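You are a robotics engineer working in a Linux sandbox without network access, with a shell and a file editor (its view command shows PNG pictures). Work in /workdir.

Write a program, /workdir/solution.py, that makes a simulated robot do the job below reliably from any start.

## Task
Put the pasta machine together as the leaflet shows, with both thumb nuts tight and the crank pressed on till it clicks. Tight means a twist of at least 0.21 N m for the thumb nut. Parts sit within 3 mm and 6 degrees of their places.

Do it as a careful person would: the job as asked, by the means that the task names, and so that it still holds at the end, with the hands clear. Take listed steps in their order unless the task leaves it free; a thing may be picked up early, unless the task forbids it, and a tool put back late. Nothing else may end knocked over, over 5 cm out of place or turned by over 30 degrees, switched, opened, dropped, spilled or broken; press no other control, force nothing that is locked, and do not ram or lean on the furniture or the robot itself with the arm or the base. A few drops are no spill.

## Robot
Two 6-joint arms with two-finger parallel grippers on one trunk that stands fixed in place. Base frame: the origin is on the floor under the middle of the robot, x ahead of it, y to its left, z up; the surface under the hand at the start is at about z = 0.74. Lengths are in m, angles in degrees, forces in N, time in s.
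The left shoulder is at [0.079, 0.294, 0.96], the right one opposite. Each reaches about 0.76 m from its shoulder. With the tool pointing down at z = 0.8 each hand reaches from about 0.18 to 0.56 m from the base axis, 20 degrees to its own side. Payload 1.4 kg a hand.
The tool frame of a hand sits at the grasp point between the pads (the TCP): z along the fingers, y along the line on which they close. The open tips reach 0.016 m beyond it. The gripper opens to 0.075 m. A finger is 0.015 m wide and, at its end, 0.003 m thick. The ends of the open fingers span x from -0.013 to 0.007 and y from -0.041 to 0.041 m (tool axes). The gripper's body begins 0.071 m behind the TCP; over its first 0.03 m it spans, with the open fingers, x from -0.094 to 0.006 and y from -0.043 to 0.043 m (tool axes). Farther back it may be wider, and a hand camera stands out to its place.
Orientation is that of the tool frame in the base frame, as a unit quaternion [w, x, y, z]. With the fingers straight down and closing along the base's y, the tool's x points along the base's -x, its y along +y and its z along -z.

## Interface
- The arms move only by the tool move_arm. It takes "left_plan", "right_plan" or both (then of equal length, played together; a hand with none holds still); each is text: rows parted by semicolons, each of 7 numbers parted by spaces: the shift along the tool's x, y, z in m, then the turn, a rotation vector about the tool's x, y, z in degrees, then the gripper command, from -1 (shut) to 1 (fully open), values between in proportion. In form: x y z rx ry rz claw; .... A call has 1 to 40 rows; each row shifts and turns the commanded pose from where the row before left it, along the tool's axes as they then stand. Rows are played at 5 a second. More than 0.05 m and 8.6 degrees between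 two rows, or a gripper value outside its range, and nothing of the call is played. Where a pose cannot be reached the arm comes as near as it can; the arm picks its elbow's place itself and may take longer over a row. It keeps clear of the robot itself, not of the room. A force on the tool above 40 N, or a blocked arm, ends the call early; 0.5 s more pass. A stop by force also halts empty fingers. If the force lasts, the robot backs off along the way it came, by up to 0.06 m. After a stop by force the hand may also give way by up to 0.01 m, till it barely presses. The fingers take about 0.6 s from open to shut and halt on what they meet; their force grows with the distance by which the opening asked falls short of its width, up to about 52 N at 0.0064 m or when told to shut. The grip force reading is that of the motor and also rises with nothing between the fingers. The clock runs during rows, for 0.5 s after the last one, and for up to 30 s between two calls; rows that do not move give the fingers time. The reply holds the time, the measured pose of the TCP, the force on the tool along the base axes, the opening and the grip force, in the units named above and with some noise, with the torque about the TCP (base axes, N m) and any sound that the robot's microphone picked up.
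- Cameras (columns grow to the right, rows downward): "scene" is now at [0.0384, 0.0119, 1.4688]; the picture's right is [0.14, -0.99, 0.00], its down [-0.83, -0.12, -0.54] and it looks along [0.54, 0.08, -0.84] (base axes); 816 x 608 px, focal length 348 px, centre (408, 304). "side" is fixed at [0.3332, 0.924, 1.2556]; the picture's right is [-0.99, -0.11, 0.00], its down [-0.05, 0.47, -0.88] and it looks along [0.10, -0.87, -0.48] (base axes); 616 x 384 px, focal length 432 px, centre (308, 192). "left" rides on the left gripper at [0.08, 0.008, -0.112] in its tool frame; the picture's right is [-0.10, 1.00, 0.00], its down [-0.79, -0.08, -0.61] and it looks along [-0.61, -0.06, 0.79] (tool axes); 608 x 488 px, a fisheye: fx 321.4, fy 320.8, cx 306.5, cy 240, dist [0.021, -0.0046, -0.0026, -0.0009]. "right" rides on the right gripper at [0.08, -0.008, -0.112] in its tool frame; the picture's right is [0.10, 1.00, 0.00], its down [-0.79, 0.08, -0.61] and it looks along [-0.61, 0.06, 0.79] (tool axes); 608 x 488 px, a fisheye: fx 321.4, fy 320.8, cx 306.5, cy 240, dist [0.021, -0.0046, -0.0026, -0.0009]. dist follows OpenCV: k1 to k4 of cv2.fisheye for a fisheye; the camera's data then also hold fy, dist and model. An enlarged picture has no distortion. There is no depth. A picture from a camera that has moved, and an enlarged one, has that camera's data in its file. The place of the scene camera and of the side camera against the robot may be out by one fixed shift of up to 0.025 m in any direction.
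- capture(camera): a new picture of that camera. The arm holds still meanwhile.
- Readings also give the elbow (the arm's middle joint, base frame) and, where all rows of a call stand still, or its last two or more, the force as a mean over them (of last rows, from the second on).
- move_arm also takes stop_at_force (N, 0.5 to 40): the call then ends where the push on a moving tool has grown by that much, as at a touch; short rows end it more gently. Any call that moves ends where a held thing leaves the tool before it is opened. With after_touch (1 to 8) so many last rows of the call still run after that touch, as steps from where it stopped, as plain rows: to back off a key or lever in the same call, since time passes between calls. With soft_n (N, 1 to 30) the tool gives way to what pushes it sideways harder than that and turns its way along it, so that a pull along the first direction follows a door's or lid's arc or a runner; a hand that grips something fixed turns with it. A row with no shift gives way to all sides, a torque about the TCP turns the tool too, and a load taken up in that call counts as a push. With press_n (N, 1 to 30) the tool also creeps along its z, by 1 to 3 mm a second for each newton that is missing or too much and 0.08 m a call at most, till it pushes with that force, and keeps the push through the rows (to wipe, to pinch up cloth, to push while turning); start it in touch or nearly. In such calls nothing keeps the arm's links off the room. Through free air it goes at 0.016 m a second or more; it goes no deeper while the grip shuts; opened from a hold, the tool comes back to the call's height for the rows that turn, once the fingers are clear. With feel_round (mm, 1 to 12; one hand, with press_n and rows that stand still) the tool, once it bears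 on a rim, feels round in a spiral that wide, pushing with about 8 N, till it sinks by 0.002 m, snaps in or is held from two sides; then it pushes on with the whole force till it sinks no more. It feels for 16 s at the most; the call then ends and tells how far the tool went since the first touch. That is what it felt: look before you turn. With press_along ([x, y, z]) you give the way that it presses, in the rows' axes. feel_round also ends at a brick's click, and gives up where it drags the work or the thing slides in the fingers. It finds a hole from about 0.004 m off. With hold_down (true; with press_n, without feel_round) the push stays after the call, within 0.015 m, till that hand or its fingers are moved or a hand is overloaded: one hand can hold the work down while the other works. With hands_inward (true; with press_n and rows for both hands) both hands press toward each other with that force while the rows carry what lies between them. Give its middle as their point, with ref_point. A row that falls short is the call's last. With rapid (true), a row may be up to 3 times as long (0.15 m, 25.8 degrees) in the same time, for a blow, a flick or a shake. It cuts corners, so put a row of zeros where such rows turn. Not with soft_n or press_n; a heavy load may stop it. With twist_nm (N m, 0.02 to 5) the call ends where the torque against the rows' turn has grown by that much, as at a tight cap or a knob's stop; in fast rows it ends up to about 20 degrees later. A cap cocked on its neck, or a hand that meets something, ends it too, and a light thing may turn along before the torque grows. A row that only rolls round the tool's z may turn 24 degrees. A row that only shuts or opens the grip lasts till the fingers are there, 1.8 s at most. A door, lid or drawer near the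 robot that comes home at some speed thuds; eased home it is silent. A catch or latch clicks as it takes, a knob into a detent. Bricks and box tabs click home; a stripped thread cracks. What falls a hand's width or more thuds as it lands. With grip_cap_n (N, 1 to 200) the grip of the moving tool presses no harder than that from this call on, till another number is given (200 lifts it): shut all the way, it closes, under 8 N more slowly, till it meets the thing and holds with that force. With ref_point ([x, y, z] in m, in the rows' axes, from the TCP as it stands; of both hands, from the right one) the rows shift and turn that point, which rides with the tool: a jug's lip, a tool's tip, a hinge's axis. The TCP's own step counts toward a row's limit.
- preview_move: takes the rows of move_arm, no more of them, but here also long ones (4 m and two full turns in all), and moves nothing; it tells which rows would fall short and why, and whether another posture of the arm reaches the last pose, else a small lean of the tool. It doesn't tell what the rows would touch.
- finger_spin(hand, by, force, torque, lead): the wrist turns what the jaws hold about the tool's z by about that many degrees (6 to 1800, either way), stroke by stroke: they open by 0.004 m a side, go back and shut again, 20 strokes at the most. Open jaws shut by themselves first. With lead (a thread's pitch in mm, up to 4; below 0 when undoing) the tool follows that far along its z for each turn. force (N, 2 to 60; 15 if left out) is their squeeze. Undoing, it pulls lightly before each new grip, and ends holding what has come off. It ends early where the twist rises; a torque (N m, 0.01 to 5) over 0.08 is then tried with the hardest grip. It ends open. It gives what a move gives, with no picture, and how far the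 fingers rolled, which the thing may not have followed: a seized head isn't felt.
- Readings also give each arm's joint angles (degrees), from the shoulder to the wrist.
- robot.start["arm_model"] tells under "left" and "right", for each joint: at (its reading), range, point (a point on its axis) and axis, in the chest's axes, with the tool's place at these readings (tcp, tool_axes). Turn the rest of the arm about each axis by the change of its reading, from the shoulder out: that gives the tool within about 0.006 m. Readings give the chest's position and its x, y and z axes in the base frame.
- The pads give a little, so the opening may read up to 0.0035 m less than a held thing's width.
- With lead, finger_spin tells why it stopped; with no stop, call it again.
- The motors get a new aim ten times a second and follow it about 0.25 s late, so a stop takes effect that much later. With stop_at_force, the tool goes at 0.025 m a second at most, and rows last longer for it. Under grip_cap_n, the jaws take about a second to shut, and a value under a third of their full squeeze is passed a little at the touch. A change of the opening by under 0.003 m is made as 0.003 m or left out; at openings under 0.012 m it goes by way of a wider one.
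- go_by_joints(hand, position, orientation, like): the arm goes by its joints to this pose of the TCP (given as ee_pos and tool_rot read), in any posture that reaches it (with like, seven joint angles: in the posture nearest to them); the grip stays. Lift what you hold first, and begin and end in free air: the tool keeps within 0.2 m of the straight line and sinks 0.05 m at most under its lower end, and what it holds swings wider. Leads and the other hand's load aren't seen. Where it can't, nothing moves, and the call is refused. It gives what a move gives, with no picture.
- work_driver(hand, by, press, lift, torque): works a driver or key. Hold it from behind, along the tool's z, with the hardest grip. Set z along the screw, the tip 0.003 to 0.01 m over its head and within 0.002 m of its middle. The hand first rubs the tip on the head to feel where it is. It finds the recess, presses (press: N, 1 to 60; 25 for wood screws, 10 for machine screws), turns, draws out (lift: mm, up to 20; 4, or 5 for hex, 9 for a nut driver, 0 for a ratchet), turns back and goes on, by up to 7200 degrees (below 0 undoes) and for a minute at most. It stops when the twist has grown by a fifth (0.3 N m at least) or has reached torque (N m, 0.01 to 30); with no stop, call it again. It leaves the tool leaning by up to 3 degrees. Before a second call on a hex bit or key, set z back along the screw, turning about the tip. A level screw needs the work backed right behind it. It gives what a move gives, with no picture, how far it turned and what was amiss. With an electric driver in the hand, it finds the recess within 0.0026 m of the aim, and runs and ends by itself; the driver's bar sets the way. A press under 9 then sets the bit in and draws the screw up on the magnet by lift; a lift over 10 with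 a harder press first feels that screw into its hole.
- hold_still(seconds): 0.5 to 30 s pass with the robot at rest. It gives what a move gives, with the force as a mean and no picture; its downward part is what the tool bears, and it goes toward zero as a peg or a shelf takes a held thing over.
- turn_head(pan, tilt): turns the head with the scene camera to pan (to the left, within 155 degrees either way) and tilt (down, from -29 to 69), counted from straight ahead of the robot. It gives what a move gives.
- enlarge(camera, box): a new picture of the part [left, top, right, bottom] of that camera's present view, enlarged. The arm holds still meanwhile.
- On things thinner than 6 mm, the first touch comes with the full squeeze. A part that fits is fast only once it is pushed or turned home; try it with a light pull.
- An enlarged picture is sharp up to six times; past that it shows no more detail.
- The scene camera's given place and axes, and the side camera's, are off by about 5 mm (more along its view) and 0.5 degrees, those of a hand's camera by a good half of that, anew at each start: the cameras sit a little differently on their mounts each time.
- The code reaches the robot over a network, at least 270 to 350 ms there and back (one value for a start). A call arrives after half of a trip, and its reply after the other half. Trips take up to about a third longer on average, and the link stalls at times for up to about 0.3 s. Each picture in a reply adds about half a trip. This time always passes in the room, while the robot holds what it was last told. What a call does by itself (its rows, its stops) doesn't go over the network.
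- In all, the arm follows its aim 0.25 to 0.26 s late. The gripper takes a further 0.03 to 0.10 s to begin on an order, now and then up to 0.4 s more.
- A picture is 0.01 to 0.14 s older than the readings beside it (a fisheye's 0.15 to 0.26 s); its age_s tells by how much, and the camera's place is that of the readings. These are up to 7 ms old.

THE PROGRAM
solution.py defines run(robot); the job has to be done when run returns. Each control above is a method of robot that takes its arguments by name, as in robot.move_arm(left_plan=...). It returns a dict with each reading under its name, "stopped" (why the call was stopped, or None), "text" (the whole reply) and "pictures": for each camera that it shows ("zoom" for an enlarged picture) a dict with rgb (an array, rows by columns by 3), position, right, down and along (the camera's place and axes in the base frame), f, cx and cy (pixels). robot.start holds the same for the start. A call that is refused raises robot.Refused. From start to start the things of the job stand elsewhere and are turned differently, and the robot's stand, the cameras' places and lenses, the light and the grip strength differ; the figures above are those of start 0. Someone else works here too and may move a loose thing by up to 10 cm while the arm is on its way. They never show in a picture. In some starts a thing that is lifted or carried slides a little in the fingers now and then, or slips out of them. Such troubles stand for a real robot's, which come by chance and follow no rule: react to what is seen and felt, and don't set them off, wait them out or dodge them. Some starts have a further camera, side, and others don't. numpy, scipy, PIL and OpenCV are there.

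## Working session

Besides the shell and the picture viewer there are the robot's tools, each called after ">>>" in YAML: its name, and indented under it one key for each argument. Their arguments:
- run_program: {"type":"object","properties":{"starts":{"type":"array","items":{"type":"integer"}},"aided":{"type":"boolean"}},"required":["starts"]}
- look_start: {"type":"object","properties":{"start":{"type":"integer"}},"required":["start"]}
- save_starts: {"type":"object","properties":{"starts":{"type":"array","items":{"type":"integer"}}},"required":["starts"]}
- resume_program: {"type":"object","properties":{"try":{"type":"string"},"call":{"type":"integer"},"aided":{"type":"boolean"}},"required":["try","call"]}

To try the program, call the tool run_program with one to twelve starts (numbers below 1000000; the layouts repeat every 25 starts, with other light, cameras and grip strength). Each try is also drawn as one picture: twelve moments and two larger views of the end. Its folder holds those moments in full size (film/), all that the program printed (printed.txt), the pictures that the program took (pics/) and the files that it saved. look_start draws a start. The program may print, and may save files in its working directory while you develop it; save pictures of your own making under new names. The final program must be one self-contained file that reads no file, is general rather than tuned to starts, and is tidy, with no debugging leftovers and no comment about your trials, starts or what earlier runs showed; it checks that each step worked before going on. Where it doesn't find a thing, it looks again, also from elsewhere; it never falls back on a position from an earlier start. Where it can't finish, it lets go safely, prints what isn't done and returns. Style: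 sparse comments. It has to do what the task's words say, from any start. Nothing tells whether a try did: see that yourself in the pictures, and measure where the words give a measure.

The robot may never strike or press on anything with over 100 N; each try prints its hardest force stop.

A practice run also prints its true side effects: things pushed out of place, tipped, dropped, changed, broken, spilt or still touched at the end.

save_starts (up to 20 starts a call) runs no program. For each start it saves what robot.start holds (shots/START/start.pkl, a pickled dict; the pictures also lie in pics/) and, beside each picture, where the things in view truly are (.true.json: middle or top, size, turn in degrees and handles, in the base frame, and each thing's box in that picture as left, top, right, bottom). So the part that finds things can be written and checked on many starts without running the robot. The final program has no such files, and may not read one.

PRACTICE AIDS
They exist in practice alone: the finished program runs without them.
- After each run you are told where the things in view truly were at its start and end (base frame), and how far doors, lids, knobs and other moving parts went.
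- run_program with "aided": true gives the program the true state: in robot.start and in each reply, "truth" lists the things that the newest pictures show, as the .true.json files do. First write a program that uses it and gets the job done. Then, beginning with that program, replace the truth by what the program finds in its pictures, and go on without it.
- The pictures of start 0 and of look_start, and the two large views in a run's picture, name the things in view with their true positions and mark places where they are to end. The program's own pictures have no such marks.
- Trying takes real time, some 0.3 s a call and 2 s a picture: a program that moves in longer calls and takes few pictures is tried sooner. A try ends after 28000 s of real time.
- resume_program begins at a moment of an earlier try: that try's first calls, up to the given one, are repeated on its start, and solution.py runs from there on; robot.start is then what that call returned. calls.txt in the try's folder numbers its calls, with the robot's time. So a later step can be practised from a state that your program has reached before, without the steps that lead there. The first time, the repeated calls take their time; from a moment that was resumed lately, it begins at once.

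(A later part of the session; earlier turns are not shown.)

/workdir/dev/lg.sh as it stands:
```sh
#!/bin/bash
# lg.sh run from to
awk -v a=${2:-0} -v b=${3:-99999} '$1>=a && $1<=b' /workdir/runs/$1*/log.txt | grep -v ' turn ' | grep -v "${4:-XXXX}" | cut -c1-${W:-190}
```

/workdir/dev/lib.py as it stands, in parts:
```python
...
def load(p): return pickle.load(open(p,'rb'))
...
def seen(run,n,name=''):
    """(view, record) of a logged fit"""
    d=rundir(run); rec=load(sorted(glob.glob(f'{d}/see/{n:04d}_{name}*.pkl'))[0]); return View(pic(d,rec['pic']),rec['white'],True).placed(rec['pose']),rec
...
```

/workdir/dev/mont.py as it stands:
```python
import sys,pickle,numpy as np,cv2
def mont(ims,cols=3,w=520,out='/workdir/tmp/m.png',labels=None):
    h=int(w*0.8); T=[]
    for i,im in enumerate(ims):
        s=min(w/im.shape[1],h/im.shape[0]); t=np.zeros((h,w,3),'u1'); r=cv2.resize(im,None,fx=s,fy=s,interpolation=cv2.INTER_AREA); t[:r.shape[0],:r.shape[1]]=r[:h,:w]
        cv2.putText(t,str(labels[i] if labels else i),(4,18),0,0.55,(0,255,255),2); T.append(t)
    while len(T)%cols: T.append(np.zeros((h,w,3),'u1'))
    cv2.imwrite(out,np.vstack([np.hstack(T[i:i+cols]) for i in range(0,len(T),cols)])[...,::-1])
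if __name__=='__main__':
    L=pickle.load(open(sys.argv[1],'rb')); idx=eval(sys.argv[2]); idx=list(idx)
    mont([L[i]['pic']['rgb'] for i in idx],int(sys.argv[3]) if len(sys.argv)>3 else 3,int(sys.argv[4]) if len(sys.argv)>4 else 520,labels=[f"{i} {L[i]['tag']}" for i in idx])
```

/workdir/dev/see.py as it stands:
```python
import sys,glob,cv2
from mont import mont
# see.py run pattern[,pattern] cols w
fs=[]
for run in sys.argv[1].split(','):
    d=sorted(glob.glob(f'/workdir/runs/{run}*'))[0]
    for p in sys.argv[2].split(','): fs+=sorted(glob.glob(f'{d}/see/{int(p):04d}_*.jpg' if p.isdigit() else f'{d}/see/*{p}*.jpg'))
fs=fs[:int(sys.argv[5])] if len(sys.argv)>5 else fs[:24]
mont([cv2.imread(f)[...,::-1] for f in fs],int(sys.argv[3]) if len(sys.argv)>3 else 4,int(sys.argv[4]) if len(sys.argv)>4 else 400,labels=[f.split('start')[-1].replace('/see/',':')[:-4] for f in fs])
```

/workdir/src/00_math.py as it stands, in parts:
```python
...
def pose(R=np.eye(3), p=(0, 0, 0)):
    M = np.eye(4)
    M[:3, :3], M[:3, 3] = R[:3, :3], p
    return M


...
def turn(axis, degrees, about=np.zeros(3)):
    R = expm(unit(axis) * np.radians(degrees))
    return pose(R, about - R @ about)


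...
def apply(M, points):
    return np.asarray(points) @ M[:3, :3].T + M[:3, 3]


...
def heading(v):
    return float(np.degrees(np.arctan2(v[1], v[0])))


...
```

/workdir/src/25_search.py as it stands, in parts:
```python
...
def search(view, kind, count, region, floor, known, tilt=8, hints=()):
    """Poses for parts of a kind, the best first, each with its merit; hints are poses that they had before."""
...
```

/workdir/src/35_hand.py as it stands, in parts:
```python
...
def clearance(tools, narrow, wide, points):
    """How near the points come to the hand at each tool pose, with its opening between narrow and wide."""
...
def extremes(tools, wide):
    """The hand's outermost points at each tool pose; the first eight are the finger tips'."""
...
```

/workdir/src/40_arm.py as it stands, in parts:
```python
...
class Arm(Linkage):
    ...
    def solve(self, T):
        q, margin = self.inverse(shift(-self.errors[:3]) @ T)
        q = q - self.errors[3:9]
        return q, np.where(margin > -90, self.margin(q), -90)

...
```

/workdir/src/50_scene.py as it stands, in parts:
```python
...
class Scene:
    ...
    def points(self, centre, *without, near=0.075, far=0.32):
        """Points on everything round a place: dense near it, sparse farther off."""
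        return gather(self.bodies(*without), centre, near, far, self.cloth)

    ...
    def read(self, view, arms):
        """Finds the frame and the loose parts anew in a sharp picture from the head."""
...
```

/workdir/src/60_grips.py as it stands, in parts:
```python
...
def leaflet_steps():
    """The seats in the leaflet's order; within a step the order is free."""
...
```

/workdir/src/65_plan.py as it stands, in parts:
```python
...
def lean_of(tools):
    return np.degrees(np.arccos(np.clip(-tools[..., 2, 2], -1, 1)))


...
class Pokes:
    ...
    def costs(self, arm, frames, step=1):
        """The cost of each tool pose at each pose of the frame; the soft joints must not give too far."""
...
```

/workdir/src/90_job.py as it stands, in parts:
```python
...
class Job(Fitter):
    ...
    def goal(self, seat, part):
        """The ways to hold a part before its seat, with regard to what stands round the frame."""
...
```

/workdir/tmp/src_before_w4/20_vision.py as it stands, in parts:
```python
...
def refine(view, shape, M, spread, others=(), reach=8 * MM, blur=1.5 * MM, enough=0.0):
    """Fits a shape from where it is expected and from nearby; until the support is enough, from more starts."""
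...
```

```bash
cd /workdir/dev; sed -n 70,125p lib.py; cat harness.py | head -120; for d in ../runs/039_*; do echo $d $(grep "MARK" $d/log.txt | tail -5 | awk '{print $1,$3}' | tr '\n' ';'); done
```

```text
View.__copy__=_copy

def tracks(run):
    out=[]
    with open(rundir(run)+'/track.pkl','rb') as f:
        while True:
            try: out.append(pickle.load(f))
            except EOFError: return out
def refresh(job):
    """re-make the steps of a pickled job after the sources changed"""
    new=rated_steps()
    for a,b in zip(itertools.chain(*job.steps),itertools.chain(*new)):
        b.part=a.part; b.fast=getattr(a,"fast",a.part is not None and b.label!="crank")
        if a.part is not None: a.part.seat=pose(a.part.seat,b.pose[:3,3])
    job.scene.__dict__.setdefault("failures",[]); job.link.__dict__.setdefault("clicks",0); job.__dict__.setdefault("placed",True); job.__dict__.setdefault("surveyed",True)
    for a in job.arms:
        if not hasattr(a,'tints'): a.tints=[a.white/a.white[1]]
    job.steps=new; job.scene.set_frame(job.scene.frame)
View.glare=False
def remount(job,step):
    arm=[a for a in job.arms if a.load][0]; part=arm.load.part; best=[]
    for seat in [s for s in job.steps[step] if s.part is None and s.kind is part.kind]:
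        g=job.goal(seat,part); i=job.arms.index(arm)
        k=int(np.argmin([min(norm(G-S@inv(arm.load.pose)) for S in part.kind.turns) for G in GRIPS[part.kind.name].tools]))
        best.append((g.holds[i,k],seat,g,(i,k)))
    c,seat,g,hold=min(best,key=lambda b:b[0]); note('cost',c); return arm,seat,g.best(hold)
def restitch(run,n,scene):
    """the stitched survey picture that ended at call n"""
    d=rundir(run); L=[l.split()[:2] for l in open(d+'/raw.txt')]; L={int(a):b for a,b in L}; k=n
    while L.get(k)!='enlarge': k-=1
    while L.get(k)=='enlarge': k-=1
    class Lk:
        i=k-1
        def picture(s,*a): s.i+=1; return pic(d,s.i)
    corners=np.c_[np.tile(scene.region,(2,1)),np.repeat([TABLE_Z,TABLE_Z+0.1],4)]
    return View(stitch(Lk(),corners),scene.white).placed(scene.eye)
def job_at(run,n):
    d=rundir(run); cks=sorted(int(f.split('/')[-1][:-4]) for f in glob.glob(d+'/ck/*.pkl')); return load(f'{d}/ck/{max([c for c in cks if c<=n] or cks[:1])}.pkl')[0]
import os; os.environ.setdefault('OPENBLAS_NUM_THREADS','1'); os.environ.setdefault('OMP_NUM_THREADS','1')
import lib, traceback, resource
from lib import *
cv2.setNumThreads(1)
S=dict(n=0,t=0,k=0); T0=time.time()
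def fmt(x):
    if isinstance(x,(float,np.floating)): return f'{x:.4g}' if abs(x)<.1 else f'{x:.2f}'
    if isinstance(x,np.ndarray): return '['+' '.join(f'{v:.2f}' if isinstance(v,(float,np.floating)) else str(v) for v in x.ravel())+']'
    if isinstance(x,(tuple,list)): return '('+' '.join(map(fmt,x))+')'
    return str(x)
def note(*a): LOG.write(f"{S['n']} "+' '.join(map(fmt,a))+'\n'); LOG.flush()
def show(name,view,items,others=(),*a):
    note('SEE',name,*a); k=min(1.5,800/max(view.image.shape))
    cv2.imwrite(f"see/{S['n']:04d}_{name}.jpg",draw(view,items,k,others,.75)[...,::-1])
    pickle.dump(dict(pose=view.pose,white=view.white,items=items,others=list(others),pic=S.get('pic')),open(f"see/{S['n']:04d}_{name}.pkl",'wb'))
def show_survey(sc,v):
    note('SURVEY',sc.frame[:2,3]*1e3,heading(sc.frame[:3,0]),*[f'{p.kind.name[:4]}{p.merit:.2f}' for p in sc.loose()])
    im=draw(v,[p.body for p in sc.parts]+[(FRAME,sc.frame)],.75,sc.fixtures,.75); cv2.imwrite(f"see/{S['n']:04d}_survey.jpg",im[...,::-1])
def mark(job,label='',**k):
    note('MARK',label,f"t={S['t']:.0f} real={time.time()-T0:.0f} cpu={time.process_time():.0f}"); pickle.dump((job,k),open(f"ck/{S['n']}.pkl",'wb'))
def track(a):
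    with open('track.pkl','ab') as f: pickle.dump(dict(n=S['n'],t=S['t'],name=a.name,cmd=a.command.copy(),read=a.read.copy(),q=a.q,pose=a.pose,sag=a.sag.copy(),w=np.r_[a.value('ft_force'),a.value('ft_torque')],gap=a.opening,grip=float(a.value('finger_force'))),f)
lib.track=track
lib.note,lib.show,lib.show_survey,lib.mark=note,show,show_survey,mark
class Counting:
    def __init__(s,rb): s.rb=rb; s.start=rb.start; s.Refused=rb.Refused
    def __getattr__(s,name):
        f=getattr(s.rb,name)
        def g(**k):
            S['n']+=1
            try: r=f(**k)
            except s.rb.Refused as e: note('REFUSED',name,e); raise
            S['t']=r.get('time',S['t']); S['r']=r
            if r.get('pictures') and name in('capture','enlarge'):
                p=dict(list(r['pictures'].values())[0]); p['rgb']=cv2.imencode('.png',p['rgb'],[cv2.IMWRITE_PNG_COMPRESSION,1])[1]; pickle.dump(p,open(f"raw/{S['n']}.pkl",'wb')); S['pic']=S['n']
            RAW.write(f"{S['n']} {name} { {a:(b if not isinstance(b,str) else b.count(';')+1) for a,b in k.items()} } | "+' '.join(f'{a}={r[a]}' for a in r if a not in KNOWN and r[a] is not None)+'\n'); RAW.flush()
            return r
        return g
KNOWN={'text','pictures','arm_model','truth','chest position','chest axes','head pan, tilt'}|{f'{h}_{k}' for h in('left','right') for k in('ee_pos','tool_rot','ft_force','ft_torque','finger_gap','finger_force','joint angles','elbow')}
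def run(robot,main,resume):
    global LOG,RAW
    for d in('see','ck','raw'): os.makedirs(d,exist_ok=True)
    LOG=open('log.txt','w'); RAW=open('raw.txt','w'); rb=Counting(robot); copyreg.pickle(Counting,lambda c:(int,(0,))); extra={}
    if resume:
        S['n']=int(resume[1]); job,extra=load(f'/workdir/runs/{resume[0]}/ck/{resume[1]}.pkl'); job.link.robot=rb; job.__class__=getattr(lib,'Job',lib.Handler)
    else: job=getattr(lib,'Job',lib.Handler)(rb)
    g=dict(vars(lib)); g.update(extra); g['S']=S; exec(main,g)
    try: g['main'](job)
    except Exception: note(traceback.format_exc()); print(traceback.format_exc()[-700:])
    (note if os.path.exists(f"ck/{S['n']}.pkl") else mark)(*(() if os.path.exists(f"ck/{S['n']}.pkl") else (job,)),'end'); note('mem',resource.getrusage(resource.RUSAGE_SELF).ru_maxrss//1024)
../runs/039_start35 965 guard;976 taken;983 hover;991 crank;1020 end;
../runs/039_start36 1020 hover;1029 guard;1042 taken;1051 hover;1142 end;
../runs/039_start37 949 laid;965 taken;974 hover;983 crank;1011 end;
../runs/039_start39 1118 feed;1127 taken;1136 hover;1144 crank;1170 end;
../runs/039_start40 961 guard;973 taken;981 hover;989 crank;1112 end;
../runs/039_start42 1001 guard;1010 taken;1019 hover;1027 crank;1055 end;
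../runs/039_start45 1042 guard;1054 taken;1061 hover;1069 crank;1099 end;
../runs/039_start47 831 taken;857 taken;864 hover;872 crank;1031 end;
```

```bash
cd /workdir/dev; cat > /tmp/a.py <<'E'
from lib import *
np.set_printoptions(precision=0,suppress=True,linewidth=170)
for r,n in ((35,983),(36,1051),(37,974),(39,1136),(40,981),(42,1019),(45,1061),(47,864)):
    job,k=load(f'/workdir/runs/039_start{r}/ck/{n}.pkl'); ap=k['approach']; arm=ap.arm; F=ap.frame; seat=ap.seat
    T=ap.aim(0); M=ap.place; roll=np.degrees(np.arctan2(M[2,1],M[2,2]))
    pts=job.scene.points(apply(F,seat.pose[:3,3]),ap.load.part)
    hub=apply(F,seat.pose[:3,3])
    print(r,arm.name,'frame',F[:2,3]*1e3,round(heading(F[:3,0])),'roll',round(roll),'lean',round(float(lean_of(T))),'toolx',np.round((inv(F)@T)[:3,0],1).tolist())
    g=job.goal(seat,ap.load.part)
    tools=np.array([turn(F[:3,0],-np.sign(roll)*a,hub)@T for a in range(0,91,15)])
    print('   margin',arm.solve(tools)[1],'room',clearance(tools,.021,.04,pts)*1e3,'low',(extremes(tools,.04)[...,2].min(1)-TABLE_Z)*1e3)
    # best over options
    for i,a2 in enumerate(job.arms):
        ok=np.isfinite(g.rated[i]); L=np.linalg.inv(F)@g.parts[ok]; rolls=np.degrees(np.arctan2(L[:,2,1],L[:,2,2])); res=[]
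        for T2,ro,c in zip(g.tools[ok],rolls,g.rated[i][ok]):
            A=np.arange(0,abs(ro)+1,15); tl=np.array([turn(F[:3,0],-np.sign(ro)*a,hub)@T2 for a in A])
            good=(a2.solve(tl)[1]>3)&(clearance(tl,.021,.04,pts)>.006)&(extremes(tl,.04)[...,2].min(1)>TABLE_Z+.015)
            res.append((abs(ro)-A[max(np.cumprod(good).sum()-1,0)],c))
        res=np.array(res).reshape(-1,2); print('   ',a2.name,[(int(round(v)),round(float(res[np.round(res[:,0])==v,1].min()),1)) for v in np.unique(np.round(res[:,0]))])
E
PYTHONPATH=$PYTHONPATH:. python3 /tmp/a.py
```

```text
35 right frame [444. -69.] -103 roll 90 lean 0 toolx [-1.0, -0.0, 0.0]
   margin [ 15.  17.  -3. -90. -90. -90. -90.] room [27. 30. 30. 29. 22. 23. 24.] low [ 73.  54.  36.  22.  12.   5. -16.]
    left []
    right [(45, 0.7), (60, 0.7), (75, 0.7), (90, 1.1), (120, 2.0)]
36 right frame [441.  45.] -90 roll 90 lean 20 toolx [-0.9, 0.0, 0.3]
   margin [ 16.  16. -90. -90. -90. -90. -90.] room [29. 30. 30. 30. 28. 28. 28.] low [ 68.  49.  32.  18.   8.  -6. -18.]
    left []
    right [(45, 1.2), (60, 2.3), (75, 0.8), (90, 1.2), (120, 2.0)]
37 left frame [384. 114.] 103 roll 90 lean 30 toolx [0.9, -0.0, -0.5]
   margin [ 26.  11.  -4. -43. -87. -90. -91.] room [ 16.  21.  11. -13. -35. -29.  -8.] low [ 70.  51.  33.  20.  10.   1. -17.]
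    left [(45, 0.7), (60, 0.9), (75, 0.7), (90, 0.6), (120, 2.1)]
    right []
39 right frame [406. -59.] -106 roll 75 lean 21 toolx [-1.0, 0.1, 0.2]
   margin [ 13.  15.   3. -14. -32. -90. -90.] room [29. 29. 28. 26. 26. 25. 22.] low [ 52.  35.  21.  12.   1. -14. -63.]
    left []
    right [(45, 1.0), (60, 0.9), (75, 1.5), (90, 1.2), (120, 2.0)]
40 right frame [ 360. -205.] -113 roll 90 lean 15 toolx [-1.0, 0.0, -0.2]
   margin [ 15.  17.   7.  -9. -25. -44. -90.] room [18. 22. 13. -2. -5.  9. -8.] low [ 67.  48.  32.  19.  10.   2. -21.]
    left []
    right [(45, 1.2), (60, 0.6), (75, 1.9), (90, 0.6), (120, 2.0)]
42 right frame [361.  53.] 92 roll 60 lean 34 toolx [-1.0, -0.1, -0.2]
   margin [ 22.  27.  30.  27.  12.  -9. -90.] room [ 22.  -8. -35. -26. -13. -14.  -8.] low [  43.   29.   18.   11.  -11.  -67. -113.]
    left [(45, 1.2), (60, 0.7), (75, 1.5), (90, 0.7), (105, 4.6), (120, 2.8)]
    right [(60, 1.7)]
45 right frame [327.  66.] -100 roll 75 lean 22 toolx [1.0, -0.1, -0.3]
   margin [ 38.  25.   6. -16. -90. -90. -90.] room [15. 23. 24. 15.  2. -2.  1.] low [ 56.  38.  22.  11.   4. -15. -67.]
    left [(75, 2.5), (90, 0.6), (105, 1.2)]
    right [(45, 1.2), (60, 0.9), (75, 1.5), (90, 1.2), (105, 5.3), (120, 2.0)]
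47 right frame [301. 114.] -82 roll -120 lean 38 toolx [-0.9, 0.2, 0.3]
   margin [ 6.  2. -2. -3. -3. -0. -5.] room [ 24.  25.  26.  22.  13.  -1. -17.] low [82. 74. 66. 48. 31. 17.  7.]
    left [(59, 1.7), (74, 2.5), (76, 0.7), (89, 0.6), (91, 0.9), (104, 2.5)]
    right [(59, 1.9), (61, 1.3), (74, 1.5), (76, 2.6), (89, 1.2), (91, 5.0), (104, 3.2), (119, 3.8), (121, 2.0)]
```

```bash
cd /workdir/dev; cat > /tmp/a.py <<'E'
from lib import *
import re
np.set_printoptions(precision=1,suppress=True,linewidth=170)
seats=[s for st in leaflet_steps() for s in st if s.kind.name=='gear']
for r in (36,47,42,35):
    d=f'/workdir/runs/039_start{r}'; L=open(d+'/log.txt').read().split('\n')
    marks=[(int(l.split()[0]),' '.join(l.split()[2:-3])) for l in L if ' MARK ' in l and not re.search('hover|taken|laid',l)]
    print(r,[m for m in marks if 'gear' in m[1] or 'guard' in m[1] or 'roller' in m[1] or 'pulled' in m[1]])
    fits={s.label:n for s in seats for n,m in marks if m==s.label}; end=[n for n,m in marks if m=='guard'][0]
    for l in L:
        w=l.split()
        if w[1:3] not in (['SEE','aim'],['SEE','seated']) or not min(fits.values())<=int(w[0])<=end: continue
        n=int(w[0]); v,k=seen(d,n,w[2]); v.glare=True
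        it=k['items']; mach,G=it[0] if w[2]=='aim' else it[1]
        row=[]
        for s in seats:
            if fits[s.label]>n: row.append('   .   '); continue
            oth=[(FRAME,G),k['others'][0]]+[(o.kind.shape,G@o.pose) for o in seats if o is not s and fits[o.label]<=n]+([it[1]] if w[2]=='aim' else [])
            f=refine(v,s.kind.shape,G@s.pose,(2,2,1,2,2,2),oth,4*MM,MM)
            W=(f.evidence/(f.support-.25))**2 if f.support else 0
            row.append(f'{((inv(G)@f.pose)[0,3]-s.pose[0,3])/MM:4.1f}/{f.support*10:.0f} ' if f.support>.42 and W>25 else '   -   ')
        if any('/' in x for x in row): print('  ',n,w[2][:3],*row,[m for k2,m in marks if k2>=n][0])
E
PYTHONPATH=$PYTHONPATH:. timeout 550 python3 /tmp/a.py
```

```text
36 [(76, 'pulled'), (108, 'lower front roller'), (138, 'lower back roller'), (165, 'lower back gear'), (198, 'lower front gear'), (227, 'upper back roller'), (256, 'upper front roller'), (280, 'upper back gear'), (309, 'upper front gear'), (450, 'front gear side block'), (495, 'back gear side block'), (556, 'gear side keeper'), (581, 'gear side nut'), (1029, 'guard')]
   165 sea    .     0.1/5     .       .    lower back gear
   181 aim    .     0.3/6     .       .    lower front gear
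   185 aim    .     0.4/5     .       .    lower front gear
   198 sea  0.3/5   0.2/7     .       .    lower front gear
   218 aim    -    -0.0/5     .       .    upper back roller
   223 aim    -    -0.4/5     .       .    upper back roller
   269 aim  0.4/5     -       .       .    upper back gear
   280 sea  0.5/5     -       .     0.3/5  upper back gear
   296 aim    -       -       .     0.2/6  upper front gear
   301 aim    -       -       .     0.1/5  upper front gear
   309 sea    -       -     0.3/5   0.3/5  upper front gear
   414 aim    -       -     0.0/5  -0.0/6  front gear side block
   418 aim    -       -     0.2/6   0.1/7  front gear side block
   428 aim    -       -       -     0.1/6  front gear side block
   437 aim    -       -       -     0.2/6  front gear side block
   446 aim    -       -       -     0.2/5  front gear side block
   450 sea -0.1/5  -0.2/5  -3.1/6     -    front gear side block
   483 aim    -       -    -2.9/5     -    back gear side block
   487 aim    -       -    -2.9/5     -    back gear side block
   491 aim    -       -    -2.7/6     -    back gear side block
   495 sea    -       -    -2.7/6   0.2/4  back gear side block
   540 aim    -       -    -2.8/5   0.2/6  gear side keeper
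   552 aim    -       -    -2.5/6     -    gear side keeper
   556 sea  0.2/6     -    -2.3/6     -    gear side keeper
   575 aim  1.5/6     -       -       -    gear side nut
   583 sea    -       -       -     0.2/4  tightened
47 [(96, 'lower front roller'), (127, 'lower back roller'), (150, 'lower back gear'), (174, 'lower front gear'), (200, 'upper front roller'), (226, 'upper back roller'), (251, 'upper back gear'), (275, 'upper front gear'), (306, 'front gear side block'), (389, 'back gear side block'), (451, 'gear side keeper'), (634, 'gear side nut'), (823, 'guard')]
   150 sea    .    -1.5/6     .       .    lower back gear
   164 aim    .    -1.4/6     .       .    lower front gear
   172 sea    .    -0.6/5     .       .    lower front gear
   174 sea  0.4/5  -1.0/7     .       .    lower front gear
   188 aim    -    -1.5/7     .       .    upper front roller
   191 aim    -    -1.5/7     .       .    upper front roller
   196 aim  0.3/5  -1.4/6     .       .    upper front roller
   200 sea    -    -1.5/6     .       .    upper front roller
   217 aim    -    -1.7/6     .       .    upper back roller
   222 aim    -    -1.8/5     .       .    upper back roller
   226 sea    -    -2.0/5     .       .    upper back roller
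   251 sea  0.6/5     -       .     0.5/5  upper back gear
   275 sea    -       -     0.8/7     -    upper front gear
   289 aim -0.2/6     -    -0.3/5     -    front gear side block
   293 aim -0.1/6  -0.6/5  -0.5/6     -    front gear side block
   302 aim -0.1/6  -2.0/6  -1.2/6     -    front gear side block
   306 sea -0.1/6  -2.0/6  -1.5/6  -0.2/4  front gear side block
   377 aim    -       -    -0.7/5   0.6/6  back gear side block
   381 aim    -    -1.5/5  -0.5/5   0.3/4  back gear side block
   385 aim  0.4/5  -1.4/6  -0.6/5  -0.4/5  back gear side block
   389 sea  0.0/5  -1.8/6  -1.2/6  -1.0/5  back gear side block
   434 aim    -       -    -0.7/5     -    gear side keeper
   440 aim    -    -1.4/5     -       -    gear side keeper
   447 aim    -       -    -0.7/5     -    gear side keeper
   451 sea    -       -    -0.7/5     -    gear side keeper
   636 sea  0.7/6  -1.3/7  -0.4/5  -0.5/5  tightened
   747 sea    -       -    -0.3/5     -    tightened
42 [(81, 'pulled'), (93, 'pulled'), (121, 'lower back roller'), (152, 'lower front roller'), (180, 'lower back gear'), (210, 'lower front gear'), (237, 'upper back roller'), (266, 'upper front roller'), (299, 'upper back gear'), (324, 'upper front gear'), (356, 'back gear side block'), (381, 'front gear side block'), (478, 'gear side keeper'), (757, 'gear side nut'), (1001, 'guard')]
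   338 aim    -    -0.2/6     -       -    back gear side block
   344 aim -0.3/5  -0.4/5     -    -0.6/5  back gear side block
   352 aim -0.2/5  -0.4/6  -3.4/5  -1.3/5  back gear side block
   356 sea -0.5/5  -0.2/6     -       -    back gear side block
   369 aim    -       -    -2.6/7     -    front gear side block
   373 aim    -       -    -2.5/7     -    front gear side block
   377 aim  0.3/8     -    -2.4/6     -    front gear side block
   381 sea  0.3/8     -    -2.6/6     -    front gear side block
   464 aim    -       -    -2.8/5  -1.0/5  gear side keeper
   474 aim    -       -       -    -0.6/4  gear side keeper
   746 aim    -       -    -3.1/5  -4.3/5  gear side nut
   751 aim -1.0/6   0.1/5  -3.2/4  -1.0/4  gear side nut
   757 sea    -     0.6/5  -3.0/5     -    gear side nut
   761 sea -0.2/4   0.3/7  -3.1/5     -    tightened
   880 sea  0.1/4   0.7/6  -3.0/5  -0.3/5  tightened
   922 sea    -     0.2/5     -       -    feed table
   938 sea    -     0.6/4     -       -    feed table
35 [(79, 'pulled'), (109, 'lower front roller'), (139, 'lower back roller'), (166, 'lower back gear'), (196, 'lower front gear'), (225, 'upper front roller'), (250, 'upper back roller'), (277, 'upper back gear'), (303, 'upper front gear'), (382, 'front gear side block'), (409, 'back gear side block'), (465, 'gear side keeper'), (632, 'gear side nut'), (965, 'guard')]
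   166 sea    .     0.1/6     .       .    lower back gear
   196 sea  0.1/7     -       .       .    lower front gear
   213 aim    -     0.1/5     .       .    upper front roller
   221 aim    -     0.2/6     .       .    upper front roller
   225 sea    -     0.1/6     .       .    upper front roller
   241 aim    -     0.1/4     .       .    upper back roller
   246 aim    -     0.1/5     .       .    upper back roller
   264 aim -0.1/5     -       .       .    upper back gear
   277 sea -0.2/5     -       .     0.1/5  upper back gear
   292 aim    -       -       .     0.2/5  upper front gear
   295 aim    -       -       .     0.2/5  upper front gear
   303 sea    -       -     0.2/5   0.1/6  upper front gear
   369 aim  0.0/8     -     0.2/6     -    front gear side block
   373 aim -0.0/7     -     0.3/6     -    front gear side block
   378 aim    -       -    -0.1/6     -    front gear side block
   382 sea -0.1/8   0.3/5  -0.1/5   0.1/7  front gear side block
   394 aim    -       -       -    -0.0/5  back gear side block
   400 aim    -     0.4/7     -     0.2/6  back gear side block
   405 aim    -       -     0.4/5   0.3/6  back gear side block
   409 sea    -       -    -0.0/6   0.3/5  back gear side block
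   465 sea    -       -     0.1/4     -    gear side keeper
   754 sea    -    -0.9/5     -       -    tightened
```

```bash
cd /workdir; sed -n 1,49p src/15_parts.py; sed -n 1,28p src/35_hand.py; ls runs/039_start47; grep -i "gear" runs/039_start47/printed.txt | head
```

```text
# ---------------------------------------------------------------- the machine's parts (mm)

SIDES = (-1, 1)
PLATES, MID_Y, SLOTS = (-51.2, 81.2), -18.5, (-54.5, 17.5)
PLATE_TOP, STUD_TOP, LOW_AXLE, HIGH_AXLE, THROW = 132.5, 166, 79.8, 110.4, 52.2


def frame_shape():
    solids = [Box((-115, 115), (-93.5, 93.5), (0, 12), RED, 2), Box((-30.3, 60.3), (-90.7, -74.5), (12, 12.2), WHITE, 0)]
    for x in PLATES:
        xs = (x - 6, x + 6)
        solids += [Box(xs, MID_Y + np.array([-60, 60]), (11, 73.3), RED, 0.6),
                   Rod(2, (x, MID_Y), (PLATE_TOP, STUD_TOP), 3, STEEL)]
        solids += [Box(xs, MID_Y + np.array(ys), (72.3, PLATE_TOP), RED)
                   for ys in ((-60, -42.4), (-29.6, 29.6), (42.4, 60))]
    for s in SIDES:
        post, dowel = (15 + 35 * s, 78), (-104.6, MID_Y + 40 * s)
        solids += [Rod(2, post, (12, 82), 7, STEEL), Rod(2, post, (82, 92), 3.8, STEEL),
                   Rod(2, dowel, (12, 23.3), 4, STEEL, (True, False)), Rod(2, dowel, (23.3, 24.8), (4, 2.5), STEEL)]
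    return Shape(solids)


def roller_shape(material, end=90.6, *extra):
    return Shape([Rod(0, (0, 0), (-59, 59), 15.2, material), Rod(0, (0, 0), (-90.6, end), 6, STEEL), *extra])


def bore(k, centre, span, radius):
    return Rod(k, centre, (span[0] - 0.05, span[1] + 0.05), radius, HOLE)


SHAPES = {
    "frame": frame_shape(),
    "grooved roller": roller_shape(BRASS),
    "smooth roller": roller_shape(STEEL),
    "drive roller": roller_shape(STEEL, 81.6, Rod(0, (0, 0), (81.6, 103.5), 5.7, BLACK)),
    "gear": Shape([Rod(0, (0, 0), (-7, 7), 15.53, CREAM), bore(0, (0, 0), (-7, 7), 7.3)], 0.4),
    "block": Shape([Box((-9.5, 9.5), (-11, 11), (0, 12), BRASS, 0.5),
                    Box((-5.75, 5.75), (-5.9, 5.9), (-16.5, 0), BRASS, 0.5),
                    *(Box((6.6 * s, 9.6 * s), (-11, 11), (-4.8, 0), BRASS, 0.5) for s in SIDES)]),
    "keeper": Shape([Box((-13.5, 13.5), (-52.8, 52.8), (0, 10), BLACK), bore(2, (0, 0), (0, 10), 3.66),
                     *(Box((10.3 * s, 13.5 * s), (-52.8, 52.8), (-4, 0), BLACK, 0.5) for s in SIDES)]),
    "nut": Shape([Rod(2, (0, 0), (4.8, 16.8), 13.6, STEEL), Rod(2, (0, 0), (0, 4.8), 7.7, STEEL, (True, False)),
                  bore(2, (0, 0), (0, 16.8), 3.1)], 0.25),
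    "feed table": Shape([Box((-56.1, 56.1), (-24.1, 24.1), (0, 12), WOOD),
                         *(bore(2, (35 * s, 0), (0, 12), 4.4) for s in SIDES)]),
    "guard": Shape([Box((0, 4), (-62.6, 62.6), (0, 121), RED), Box((0, 24.7), (-62.6, 62.6), (117, 121), RED),
                    Box((-22.6, 0), (-62.6, 62.6), (0, 6), RED), Box((0.3, 16.8), (-6.8, 6.8), (121, 143.4), BLACK, 2),
                    *(Box((0, 24.7), (58.6 * s, 62.6 * s), (0, 121), RED) for s in SIDES),
                    *(bore(2, (-12.8, 40 * s), (0, 6), 4.8) for s in SIDES)]),
# ---------------------------------------------------------------- the hand's shape

FINGER_SECTIONS = ((16, -7, 3), (-10, -29, 7), (-40, -58, 17), (-55, -94, 22), (-72, -94, 22))
PALM = [Box((-94, 7), (-43, 43), (-101, -69), HAND), Rod(2, (-44, 0), (-140, -101), 33, HAND),
        Box((-85, -3), (-42, 42), (-205, -135), HAND)]
CAMERA = [Box((70, 110), (-24, 24), (-137, -96), HAND), Box((-15, 75), (-8, 8), (-130, -110), HAND)]
LINKS = [Shape([Rod(2, (0, 0), (-100, 25), 42, OTHER)]),
         Shape([Box((-25, 25), (-32, 32), (-20, 180), OTHER), Box((-32, 32), (-44, 44), (180, 295), OTHER)]),
         Shape([Box((-25, 90), (-44, 44), (0, 85), OTHER), Box((90, 275), (-32, 32), (35, 85), OTHER)]),
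         Shape([Box((-25, 105), (-38, 38), (-30, 65), OTHER)])]
BULGES = ((2, (0.12, 0, 0.06), 0.04), (2, (0.19, 0, 0.06), 0.04), (2, (0.25, 0, 0.06), 0.04),
          (3, (0.02, 0, 0.017), 0.052), (3, (0.075, 0, 0.017), 0.052))
BALLS = (((-0.044, 0, -0.085), 0.06), ((-0.044, 0, -0.17), 0.06), ((0.09, 0, -0.116), 0.035))
FULL_GAP, TIP = 75 * MM, 16 * MM * Z


def finger(inner, side=1, extra=0):
    rings = [((back - extra, 6.5 + extra), sorted([side * (inner - extra / 2), side * (inner + thick + extra)]),
              z + extra * (z > 0)) for z, back, thick in FINGER_SECTIONS]
    return [Taper(a, b, HAND) for a, b in zip(rings, rings[1:])]


def hand_shape(opening):
    """The hand as it hides things from its camera, a little larger than life."""
    return Shape(PALM + [solid for side in SIDES for solid in finger(opening / MM / 2, side, 2)])


class Field:
calls.txt
ck
film
film.png
log.txt
pics
printed.txt
raw
raw.txt
see
solution.py
track.pkl
```

```bash
cd /workdir; for r in 35 36 37 39 40 42 45 47; do echo $r; grep -B14 "MARK .*gear side block" runs/039_start$r/log.txt | grep -v SEE | grep "MARK.*block" | cut -c1-60; grep "plan.*gear side block" runs/039_start$r/log.txt | grep False | cut -c1-100; done; cd dev; python3 -c "
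from lib import *
g=GRIPS['block']
for i in range(len(g.tools)): print(i,np.round(g.tools[i][:3,2],2),np.round(g.tools[i][:3,1]),np.round(g.tools[i][:3,3]*1e3),g.costs[i],end=' | ') if g.tools[i][2,2]<-.4 else 0
"
```

```text
35
382 MARK front gear side block t=705 real=913 cpu=121
409 MARK back gear side block t=749 real=960 cpu=125
359 plan front gear side block [0.38 -0.40 0.76] 1.83 (1 141) False
382 plan back gear side block [0.31 -0.42 0.76] 2.43 (1 141) False
36
450 MARK front gear side block t=789 real=1036 cpu=134
495 MARK back gear side block t=868 real=1109 cpu=139
399 plan front gear side block [0.44 -0.23 0.76] 6.16 (0 11) False
468 plan back gear side block [0.44 -0.23 0.76] 6.16 (0 11) False
37
380 MARK back gear side block t=684 real=938 cpu=160
423 MARK front gear side block t=751 real=1015 cpu=164
351 plan back gear side block [0.33 -0.03 0.75] 1.64 (0 72) False
380 plan front gear side block [0.54 -0.22 0.76] 2.49 (1 138) False
39
401 MARK front gear side block t=687 real=872 cpu=111
710 MARK back gear side block t=1253 real=1666 cpu=181
374 plan front gear side block [0.42 -0.42 0.76] 1.83 (1 141) False
401 plan back gear side block [0.22 -0.24 0.75] 8.07 (0 11) False
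417 plan back gear side block [0.28 -0.24 0.75] 12.13 (0 11) False
533 plan back gear side block [0.29 -0.25 0.75] 11.32 (0 11) False
683 plan back gear side block [0.26 0.02 0.75] 6.15 (0 62) False
40
379 MARK front gear side block t=717 real=924 cpu=139
459 MARK back gear side block t=846 real=1063 cpu=148
347 plan front gear side block [0.39 -0.40 0.75] 1.03 (1 1) False
434 plan back gear side block [0.30 -0.40 0.75] 1.07 (1 1) False
42
356 MARK back gear side block t=692 real=922 cpu=141
381 MARK front gear side block t=726 real=961 cpu=144
324 plan back gear side block [0.29 -0.15 0.75] 1.37 (1 1) False
356 plan front gear side block [0.29 -0.28 0.76] 1.82 (1 141) False
45
521 MARK front gear side block t=1024 real=1364 cpu=224
609 MARK back gear side block t=1190 real=1523 cpu=258
439 plan front gear side block [0.50 -0.35 0.76] 2.13 (1 75) False
521 plan back gear side block [0.29 -0.09 0.75] 2.71 (1 75) False
580 plan back gear side block [0.53 -0.03 0.75] 6.16 (0 11) False
47
306 MARK front gear side block t=554 real=813 cpu=124
389 MARK back gear side block t=685 real=947 cpu=133
275 plan front gear side block [0.29 -0.10 0.76] 1.03 (0 1) False
361 plan back gear side block [0.45 -0.03 0.75] 8.58 (0 11) False
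0 [ 0.  0. -1.] [0. 1. 0.] [ 0.  0. 15.] 0.0 | 1 [ 0.  0. -1.] [0. 1. 0.] [ 0.  0. 18.] 0.2 | 2 [ 0.  0. -1.] [0. 1. 0.] [ 0.  0. 20.] 0.8 | 3 [-0.26  0.   -0.97] [0. 1. 0.] [ 2.  0. 15.] 0.0 | 4 [-0.26  0.   -0.97] [0. 1. 0.] [ 3.  0. 18.] 0.2 | 5 [-0.26  0.   -0.97] [0. 1. 0.] [ 4.  0. 20.] 0.8 | 6 [-0.5   0.   -0.87] [0. 1. 0.] [ 4.  0. 14.] 0.0 | 7 [-0.5   0.   -0.87] [0. 1. 0.] [ 6.  0. 16.] 0.2 | 8 [-0.5   0.   -0.87] [0. 1. 0.] [ 7.  0. 18.] 0.8 | 9 [-0.71  0.   -0.71] [0. 1. 0.] [ 6.  0. 12.] 0.0 | 10 [-0.71  0.   -0.71] [0. 1. 0.] [ 8.  0. 14.] 0.2 | 11 [-0.71  0.   -0.71] [0. 1. 0.] [10.  0. 16.] 0.8 | 12 [-0.87  0.   -0.5 ] [0. 1. 0.] [ 8.  0. 11.] 0.0 | 13 [-0.87  0.   -0.5 ] [0. 1. 0.] [10.  0. 12.] 0.2 | 14 [-0.87  0.   -0.5 ] [0. 1. 0.] [12.  0. 13.] 0.8 | 60 [ 0.87  0.   -0.5 ] [0. 1. 0.] [-8.  0. 10.] 0.0 | 61 [ 0.87  0.   -0.5 ] [0. 1. 0.] [-10.   0.  12.] 0.2 | 62 [ 0.87  0.   -0.5 ] [0. 1. 0.] [-12.   0.  13.] 0.8 | 63 [ 0.71  0.   -0.71] [0. 1. 0.] [-6.  0. 12.] 0.0 | 64 [ 0.71  0.   -0.71] [0. 1. 0.] [-8.  0. 14.] 0.2 | 65 [ 0.71  0.   -0.71] [0. 1. 0.] [-10.   0.  16.] 0.8 | 66 [ 0.5   0.   -0.87] [0. 1. 0.] [-5.  0. 14.] 0.0 | 67 [ 0.5   0.   -0.87] [0. 1. 0.] [-6.  0. 16.] 0.2 | 68 [ 0.5   0.   -0.87] [0. 1. 0.] [-7.  0. 18.] 0.8 | 69 [ 0.26  0.   -0.97] [0. 1. 0.] [-2.  0. 15.] 0.0 | 70 [ 0.26  0.   -0.97] [0. 1. 0.] [-3.  0. 18.] 0.2 | 71 [ 0.26  0.   -0.97] [0. 1. 0.] [-4.  0. 20.] 0.8 | 72 [ 0.  0. -1.] [1. 0. 0.] [ 0.  0. 14.] 0.5 | 73 [ 0.  0. -1.] [1. 0. 0.] [ 0.  0. 17.] 0.7 | 74 [ 0.  0. -1.] [1. 0. 0.] [ 0.  0. 19.] 1.3 | 75 [ 0.    0.26 -0.97] [1. 0. 0.] [ 0. -2. 14.] 0.5 | 76 [ 0.    0.26 -0.97] [1. 0. 0.] [ 0. -3. 17.] 0.7 | 77 [ 0.    0.26 -0.97] [1. 0. 0.] [ 0. -4. 19.] 1.3 | 78 [ 0.    0.5  -0.87] [1. 0. 0.] [ 0. -4. 13.] 0.5 | 79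 [ 0.    0.5  -0.87] [1. 0. 0.] [ 0. -6. 15.] 0.7 | 80 [ 0.    0.5  -0.87] [1. 0. 0.] [ 0. -7. 17.] 1.3 | 81 [ 0.    0.71 -0.71] [1. 0. 0.] [ 0. -6. 11.] 0.5 | 82 [ 0.    0.71 -0.71] [1. 0. 0.] [ 0. -8. 13.] 0.7 | 83 [ 0.    0.71 -0.71] [1. 0. 0.] [  0. -10.  15.] 1.3 | 84 [ 0.    0.87 -0.5 ] [1. 0. 0.] [ 0. -8. 10.] 0.5 | 85 [ 0.    0.87 -0.5 ] [1. 0. 0.] [  0. -10.  11.] 0.7 | 86 [ 0.    0.87 -0.5 ] [1. 0. 0.] [  0. -12.  12.] 1.3 | 132 [ 0.   -0.87 -0.5 ] [1. 0. 0.] [0. 8. 9.] 0.5 | 133 [ 0.   -0.87 -0.5 ] [1. 0. 0.] [ 0. 10. 11.] 0.7 | 134 [ 0.   -0.87 -0.5 ] [1. 0. 0.] [ 0. 12. 12.] 1.3 | 135 [ 0.   -0.71 -0.71] [1. 0. 0.] [ 0.  6. 11.] 0.5 | 136 [ 0.   -0.71 -0.71] [1. 0. 0.] [ 0.  8. 13.] 0.7 | 137 [ 0.   -0.71 -0.71] [1. 0. 0.] [ 0. 10. 15.] 1.3 | 138 [ 0.   -0.5  -0.87] [1. 0. 0.] [ 0.  5. 13.] 0.5 | 139 [ 0.   -0.5  -0.87] [1. 0. 0.] [ 0.  6. 15.] 0.7 | 140 [ 0.   -0.5  -0.87] [1. 0. 0.] [ 0.  7. 17.] 1.3 | 141 [ 0.   -0.26 -0.97] [1. 0. 0.] [ 0.  2. 14.] 0.5 | 142 [ 0.   -0.26 -0.97] [1. 0. 0.] [ 0.  3. 17.] 0.7 | 143 [ 0.   -0.26 -0.97] [1. 0. 0.] [ 0.  4. 19.] 1.3 | 
```

```bash
cd /workdir; W=150 dev/lg.sh 039_start42 316 357; W=150 dev/lg.sh 039_start36 440 451; rm -f tmp/m.png; cd dev; python3 see.py 039_start42 0324,0338,0344,0352,0356,0369 3 500
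```

```text
316 peck 0 11.00 -> 15.81 [0.00 0.00 -0.00] [0.00 -1.55 0.18] [-0.32 0.50 -0.14]
317 peck 1 8.81 -> 11.23 [0.00 0.42 0.46] [0.00 -0.48 0.14] [-0.26 0.23 -0.21]
318 peck 1 -5.00 -> -0.71 [0.00 0.42 0.46] [0.00 -0.81 0.31] [-0.24 0.51 -0.21]
319 shove -2.52 [0.00 -0.63 -0.70]
320 SEE held gear 0.33 [-0.06 0.11 0.56] [-0.01 -0.75 0.23] 0.35 0.007631
320 SEE aim 0.49 [0.17 2.31 -0.22] [0.14 0.05 0.32]
320 home? -0.43 [0.00 -0.55 -0.59]
324 SEE seated upper front gear 0.45 [-1.17 -0.19 1.85] [-0.00 0.52 -0.05] 0.38
324 MARK upper front gear t=636 real=863 cpu=137
324 plan back gear side block [0.29 -0.15 0.75] 1.37 (1 1) False
324 way left 6 30.00 1 42.07 42.07 5.00 0
325 way right 1 42.07 1 30.15 30.15 5.50 0
328 SEE spot block 0.84 0.84 [-0.75 1.47 -1.38] 0.91
333 at grip [1.11 0.71 1.34] [-0.25 0.04 0.33 -0.32 -0.10 -0.48]
334 gripped 21.30 22.00 [0.84 0.38 1.09]
335 lifted 21.30 [-0.28 0.07 -0.08 -0.15 -0.04 -0.42] [0.00 -0.30 -1.50]
336 SEE held block 0.77 [-0.68 0.44 0.46] [1.79 -0.51 0.17] 1.00 1
336 MARK taken t=661 real=881 cpu=139
336 way right 1 23.97 1 27.20 27.20 3.20 2
338 SEE held block 0.74 [-0.48 0.15 0.77] [0.05 0.21 -0.26] 1.00 0.50
338 SEE aim 0.50 [-0.23 -1.87 1.14] [0.12 0.39 0.01]
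343 hover 21.37 [-0.02 1.00 0.00] [0.02 -0.18 -0.22 0.06 -0.13 0.11]
344 SEE held block 0.74 [-0.15 0.02 0.37] [0.11 0.16 0.12] 1.00 0.50
344 SEE aim 0.44 [-0.54 1.91 0.49] [-0.00 -0.04 0.14]
344 MARK hover t=672 real=894 cpu=140
345 peck 0 8.00 -> 11.16 [-0.00 0.00 0.00] [1.56 0.12 0.00] [-0.22 -0.34 0.07]
346 peck 0 -5.00 -> 6.96 [-0.00 0.00 0.00] [2.61 -0.89 0.00] [-0.47 -0.61 0.05]
347 peck 1 -0.03914 -> 4.19 [0.46 0.42 0.00] [1.81 0.11 0.00] [-0.36 -0.35 0.35]
348 shove 3.74 [1.74 -0.12 0.00]
349 peck 2 -3.26 -> 5.82 [-0.08 -0.87 0.00] [-1.32 -0.55 0.00] [-0.63 -0.46 -0.16]
350 peck 3 -1.18 -> 2.00 [-0.65 0.85 0.00] [-0.46 -0.10 0.00] [-0.46 -0.56 -0.65]
351 shove -1.02 [-0.02 -0.16 0.00]
352 SEE held block 0.78 [0.63 0.20 -1.14] [-0.46 0.38 0.25] 0.78 0.18
352 SEE aim 0.46 [0.29 0.30 -0.02] [0.13 -0.00 -0.02]
352 home? -0.74 [-0.36 0.39 0.00]
356 SEE seated back gear side block 0.62 [-0.08 0.00 -1.82] [-1.44 0.61 -0.90] 0.99
356 MARK back gear side block t=692 real=922 cpu=141
356 plan front gear side block [0.29 -0.28 0.76] 1.82 (1 141) False
356 way right 2 29.00 1 30.27 30.27 2.72 0
440 peck 9 -4.03 -> 3.70 [1.72 0.71 0.00] [2.36 0.49 0.00] [0.24 -1.06 -0.14]
441 shove 3.07 [1.99 -0.01 0.00]
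442 peck 10 -3.93 -> 3.63 [-0.83 -1.78 0.00] [-1.88 -0.21 0.00] [0.77 -1.13 -1.37]
443 shove 2.82 [-1.59 0.98 0.00]
444 peck 11 -4.18 -> 3.82 [-0.61 1.96 0.00] [-0.80 0.12 0.00] [0.16 -1.30 -0.59]
445 shove 3.21 [-1.79 0.89 0.00]
446 SEE held block 0.55 [-0.35 -0.10 0.50] [-0.02 -0.16 0.00] 1.00 0.50
446 SEE aim 0.60 [0.35 0.55 0.51] [-0.15 0.05 0.13]
446 level 2.40 [-1.18 0.62 0.00]
450 SEE seated front gear side block 0.53 [-1.94 0.16 -0.00] [-1.26 -6.17 -0.03] 1.00
450 MARK front gear side block t=789 real=1036 cpu=134
450 plan back gear side block [0.32 -0.23 0.75] 15.17 (1 18) True
450 way left 1 26.46 1 42.07 42.07 3.00 0
451 way right 1 42.07 1 29.00 29.00 5.00 0
```

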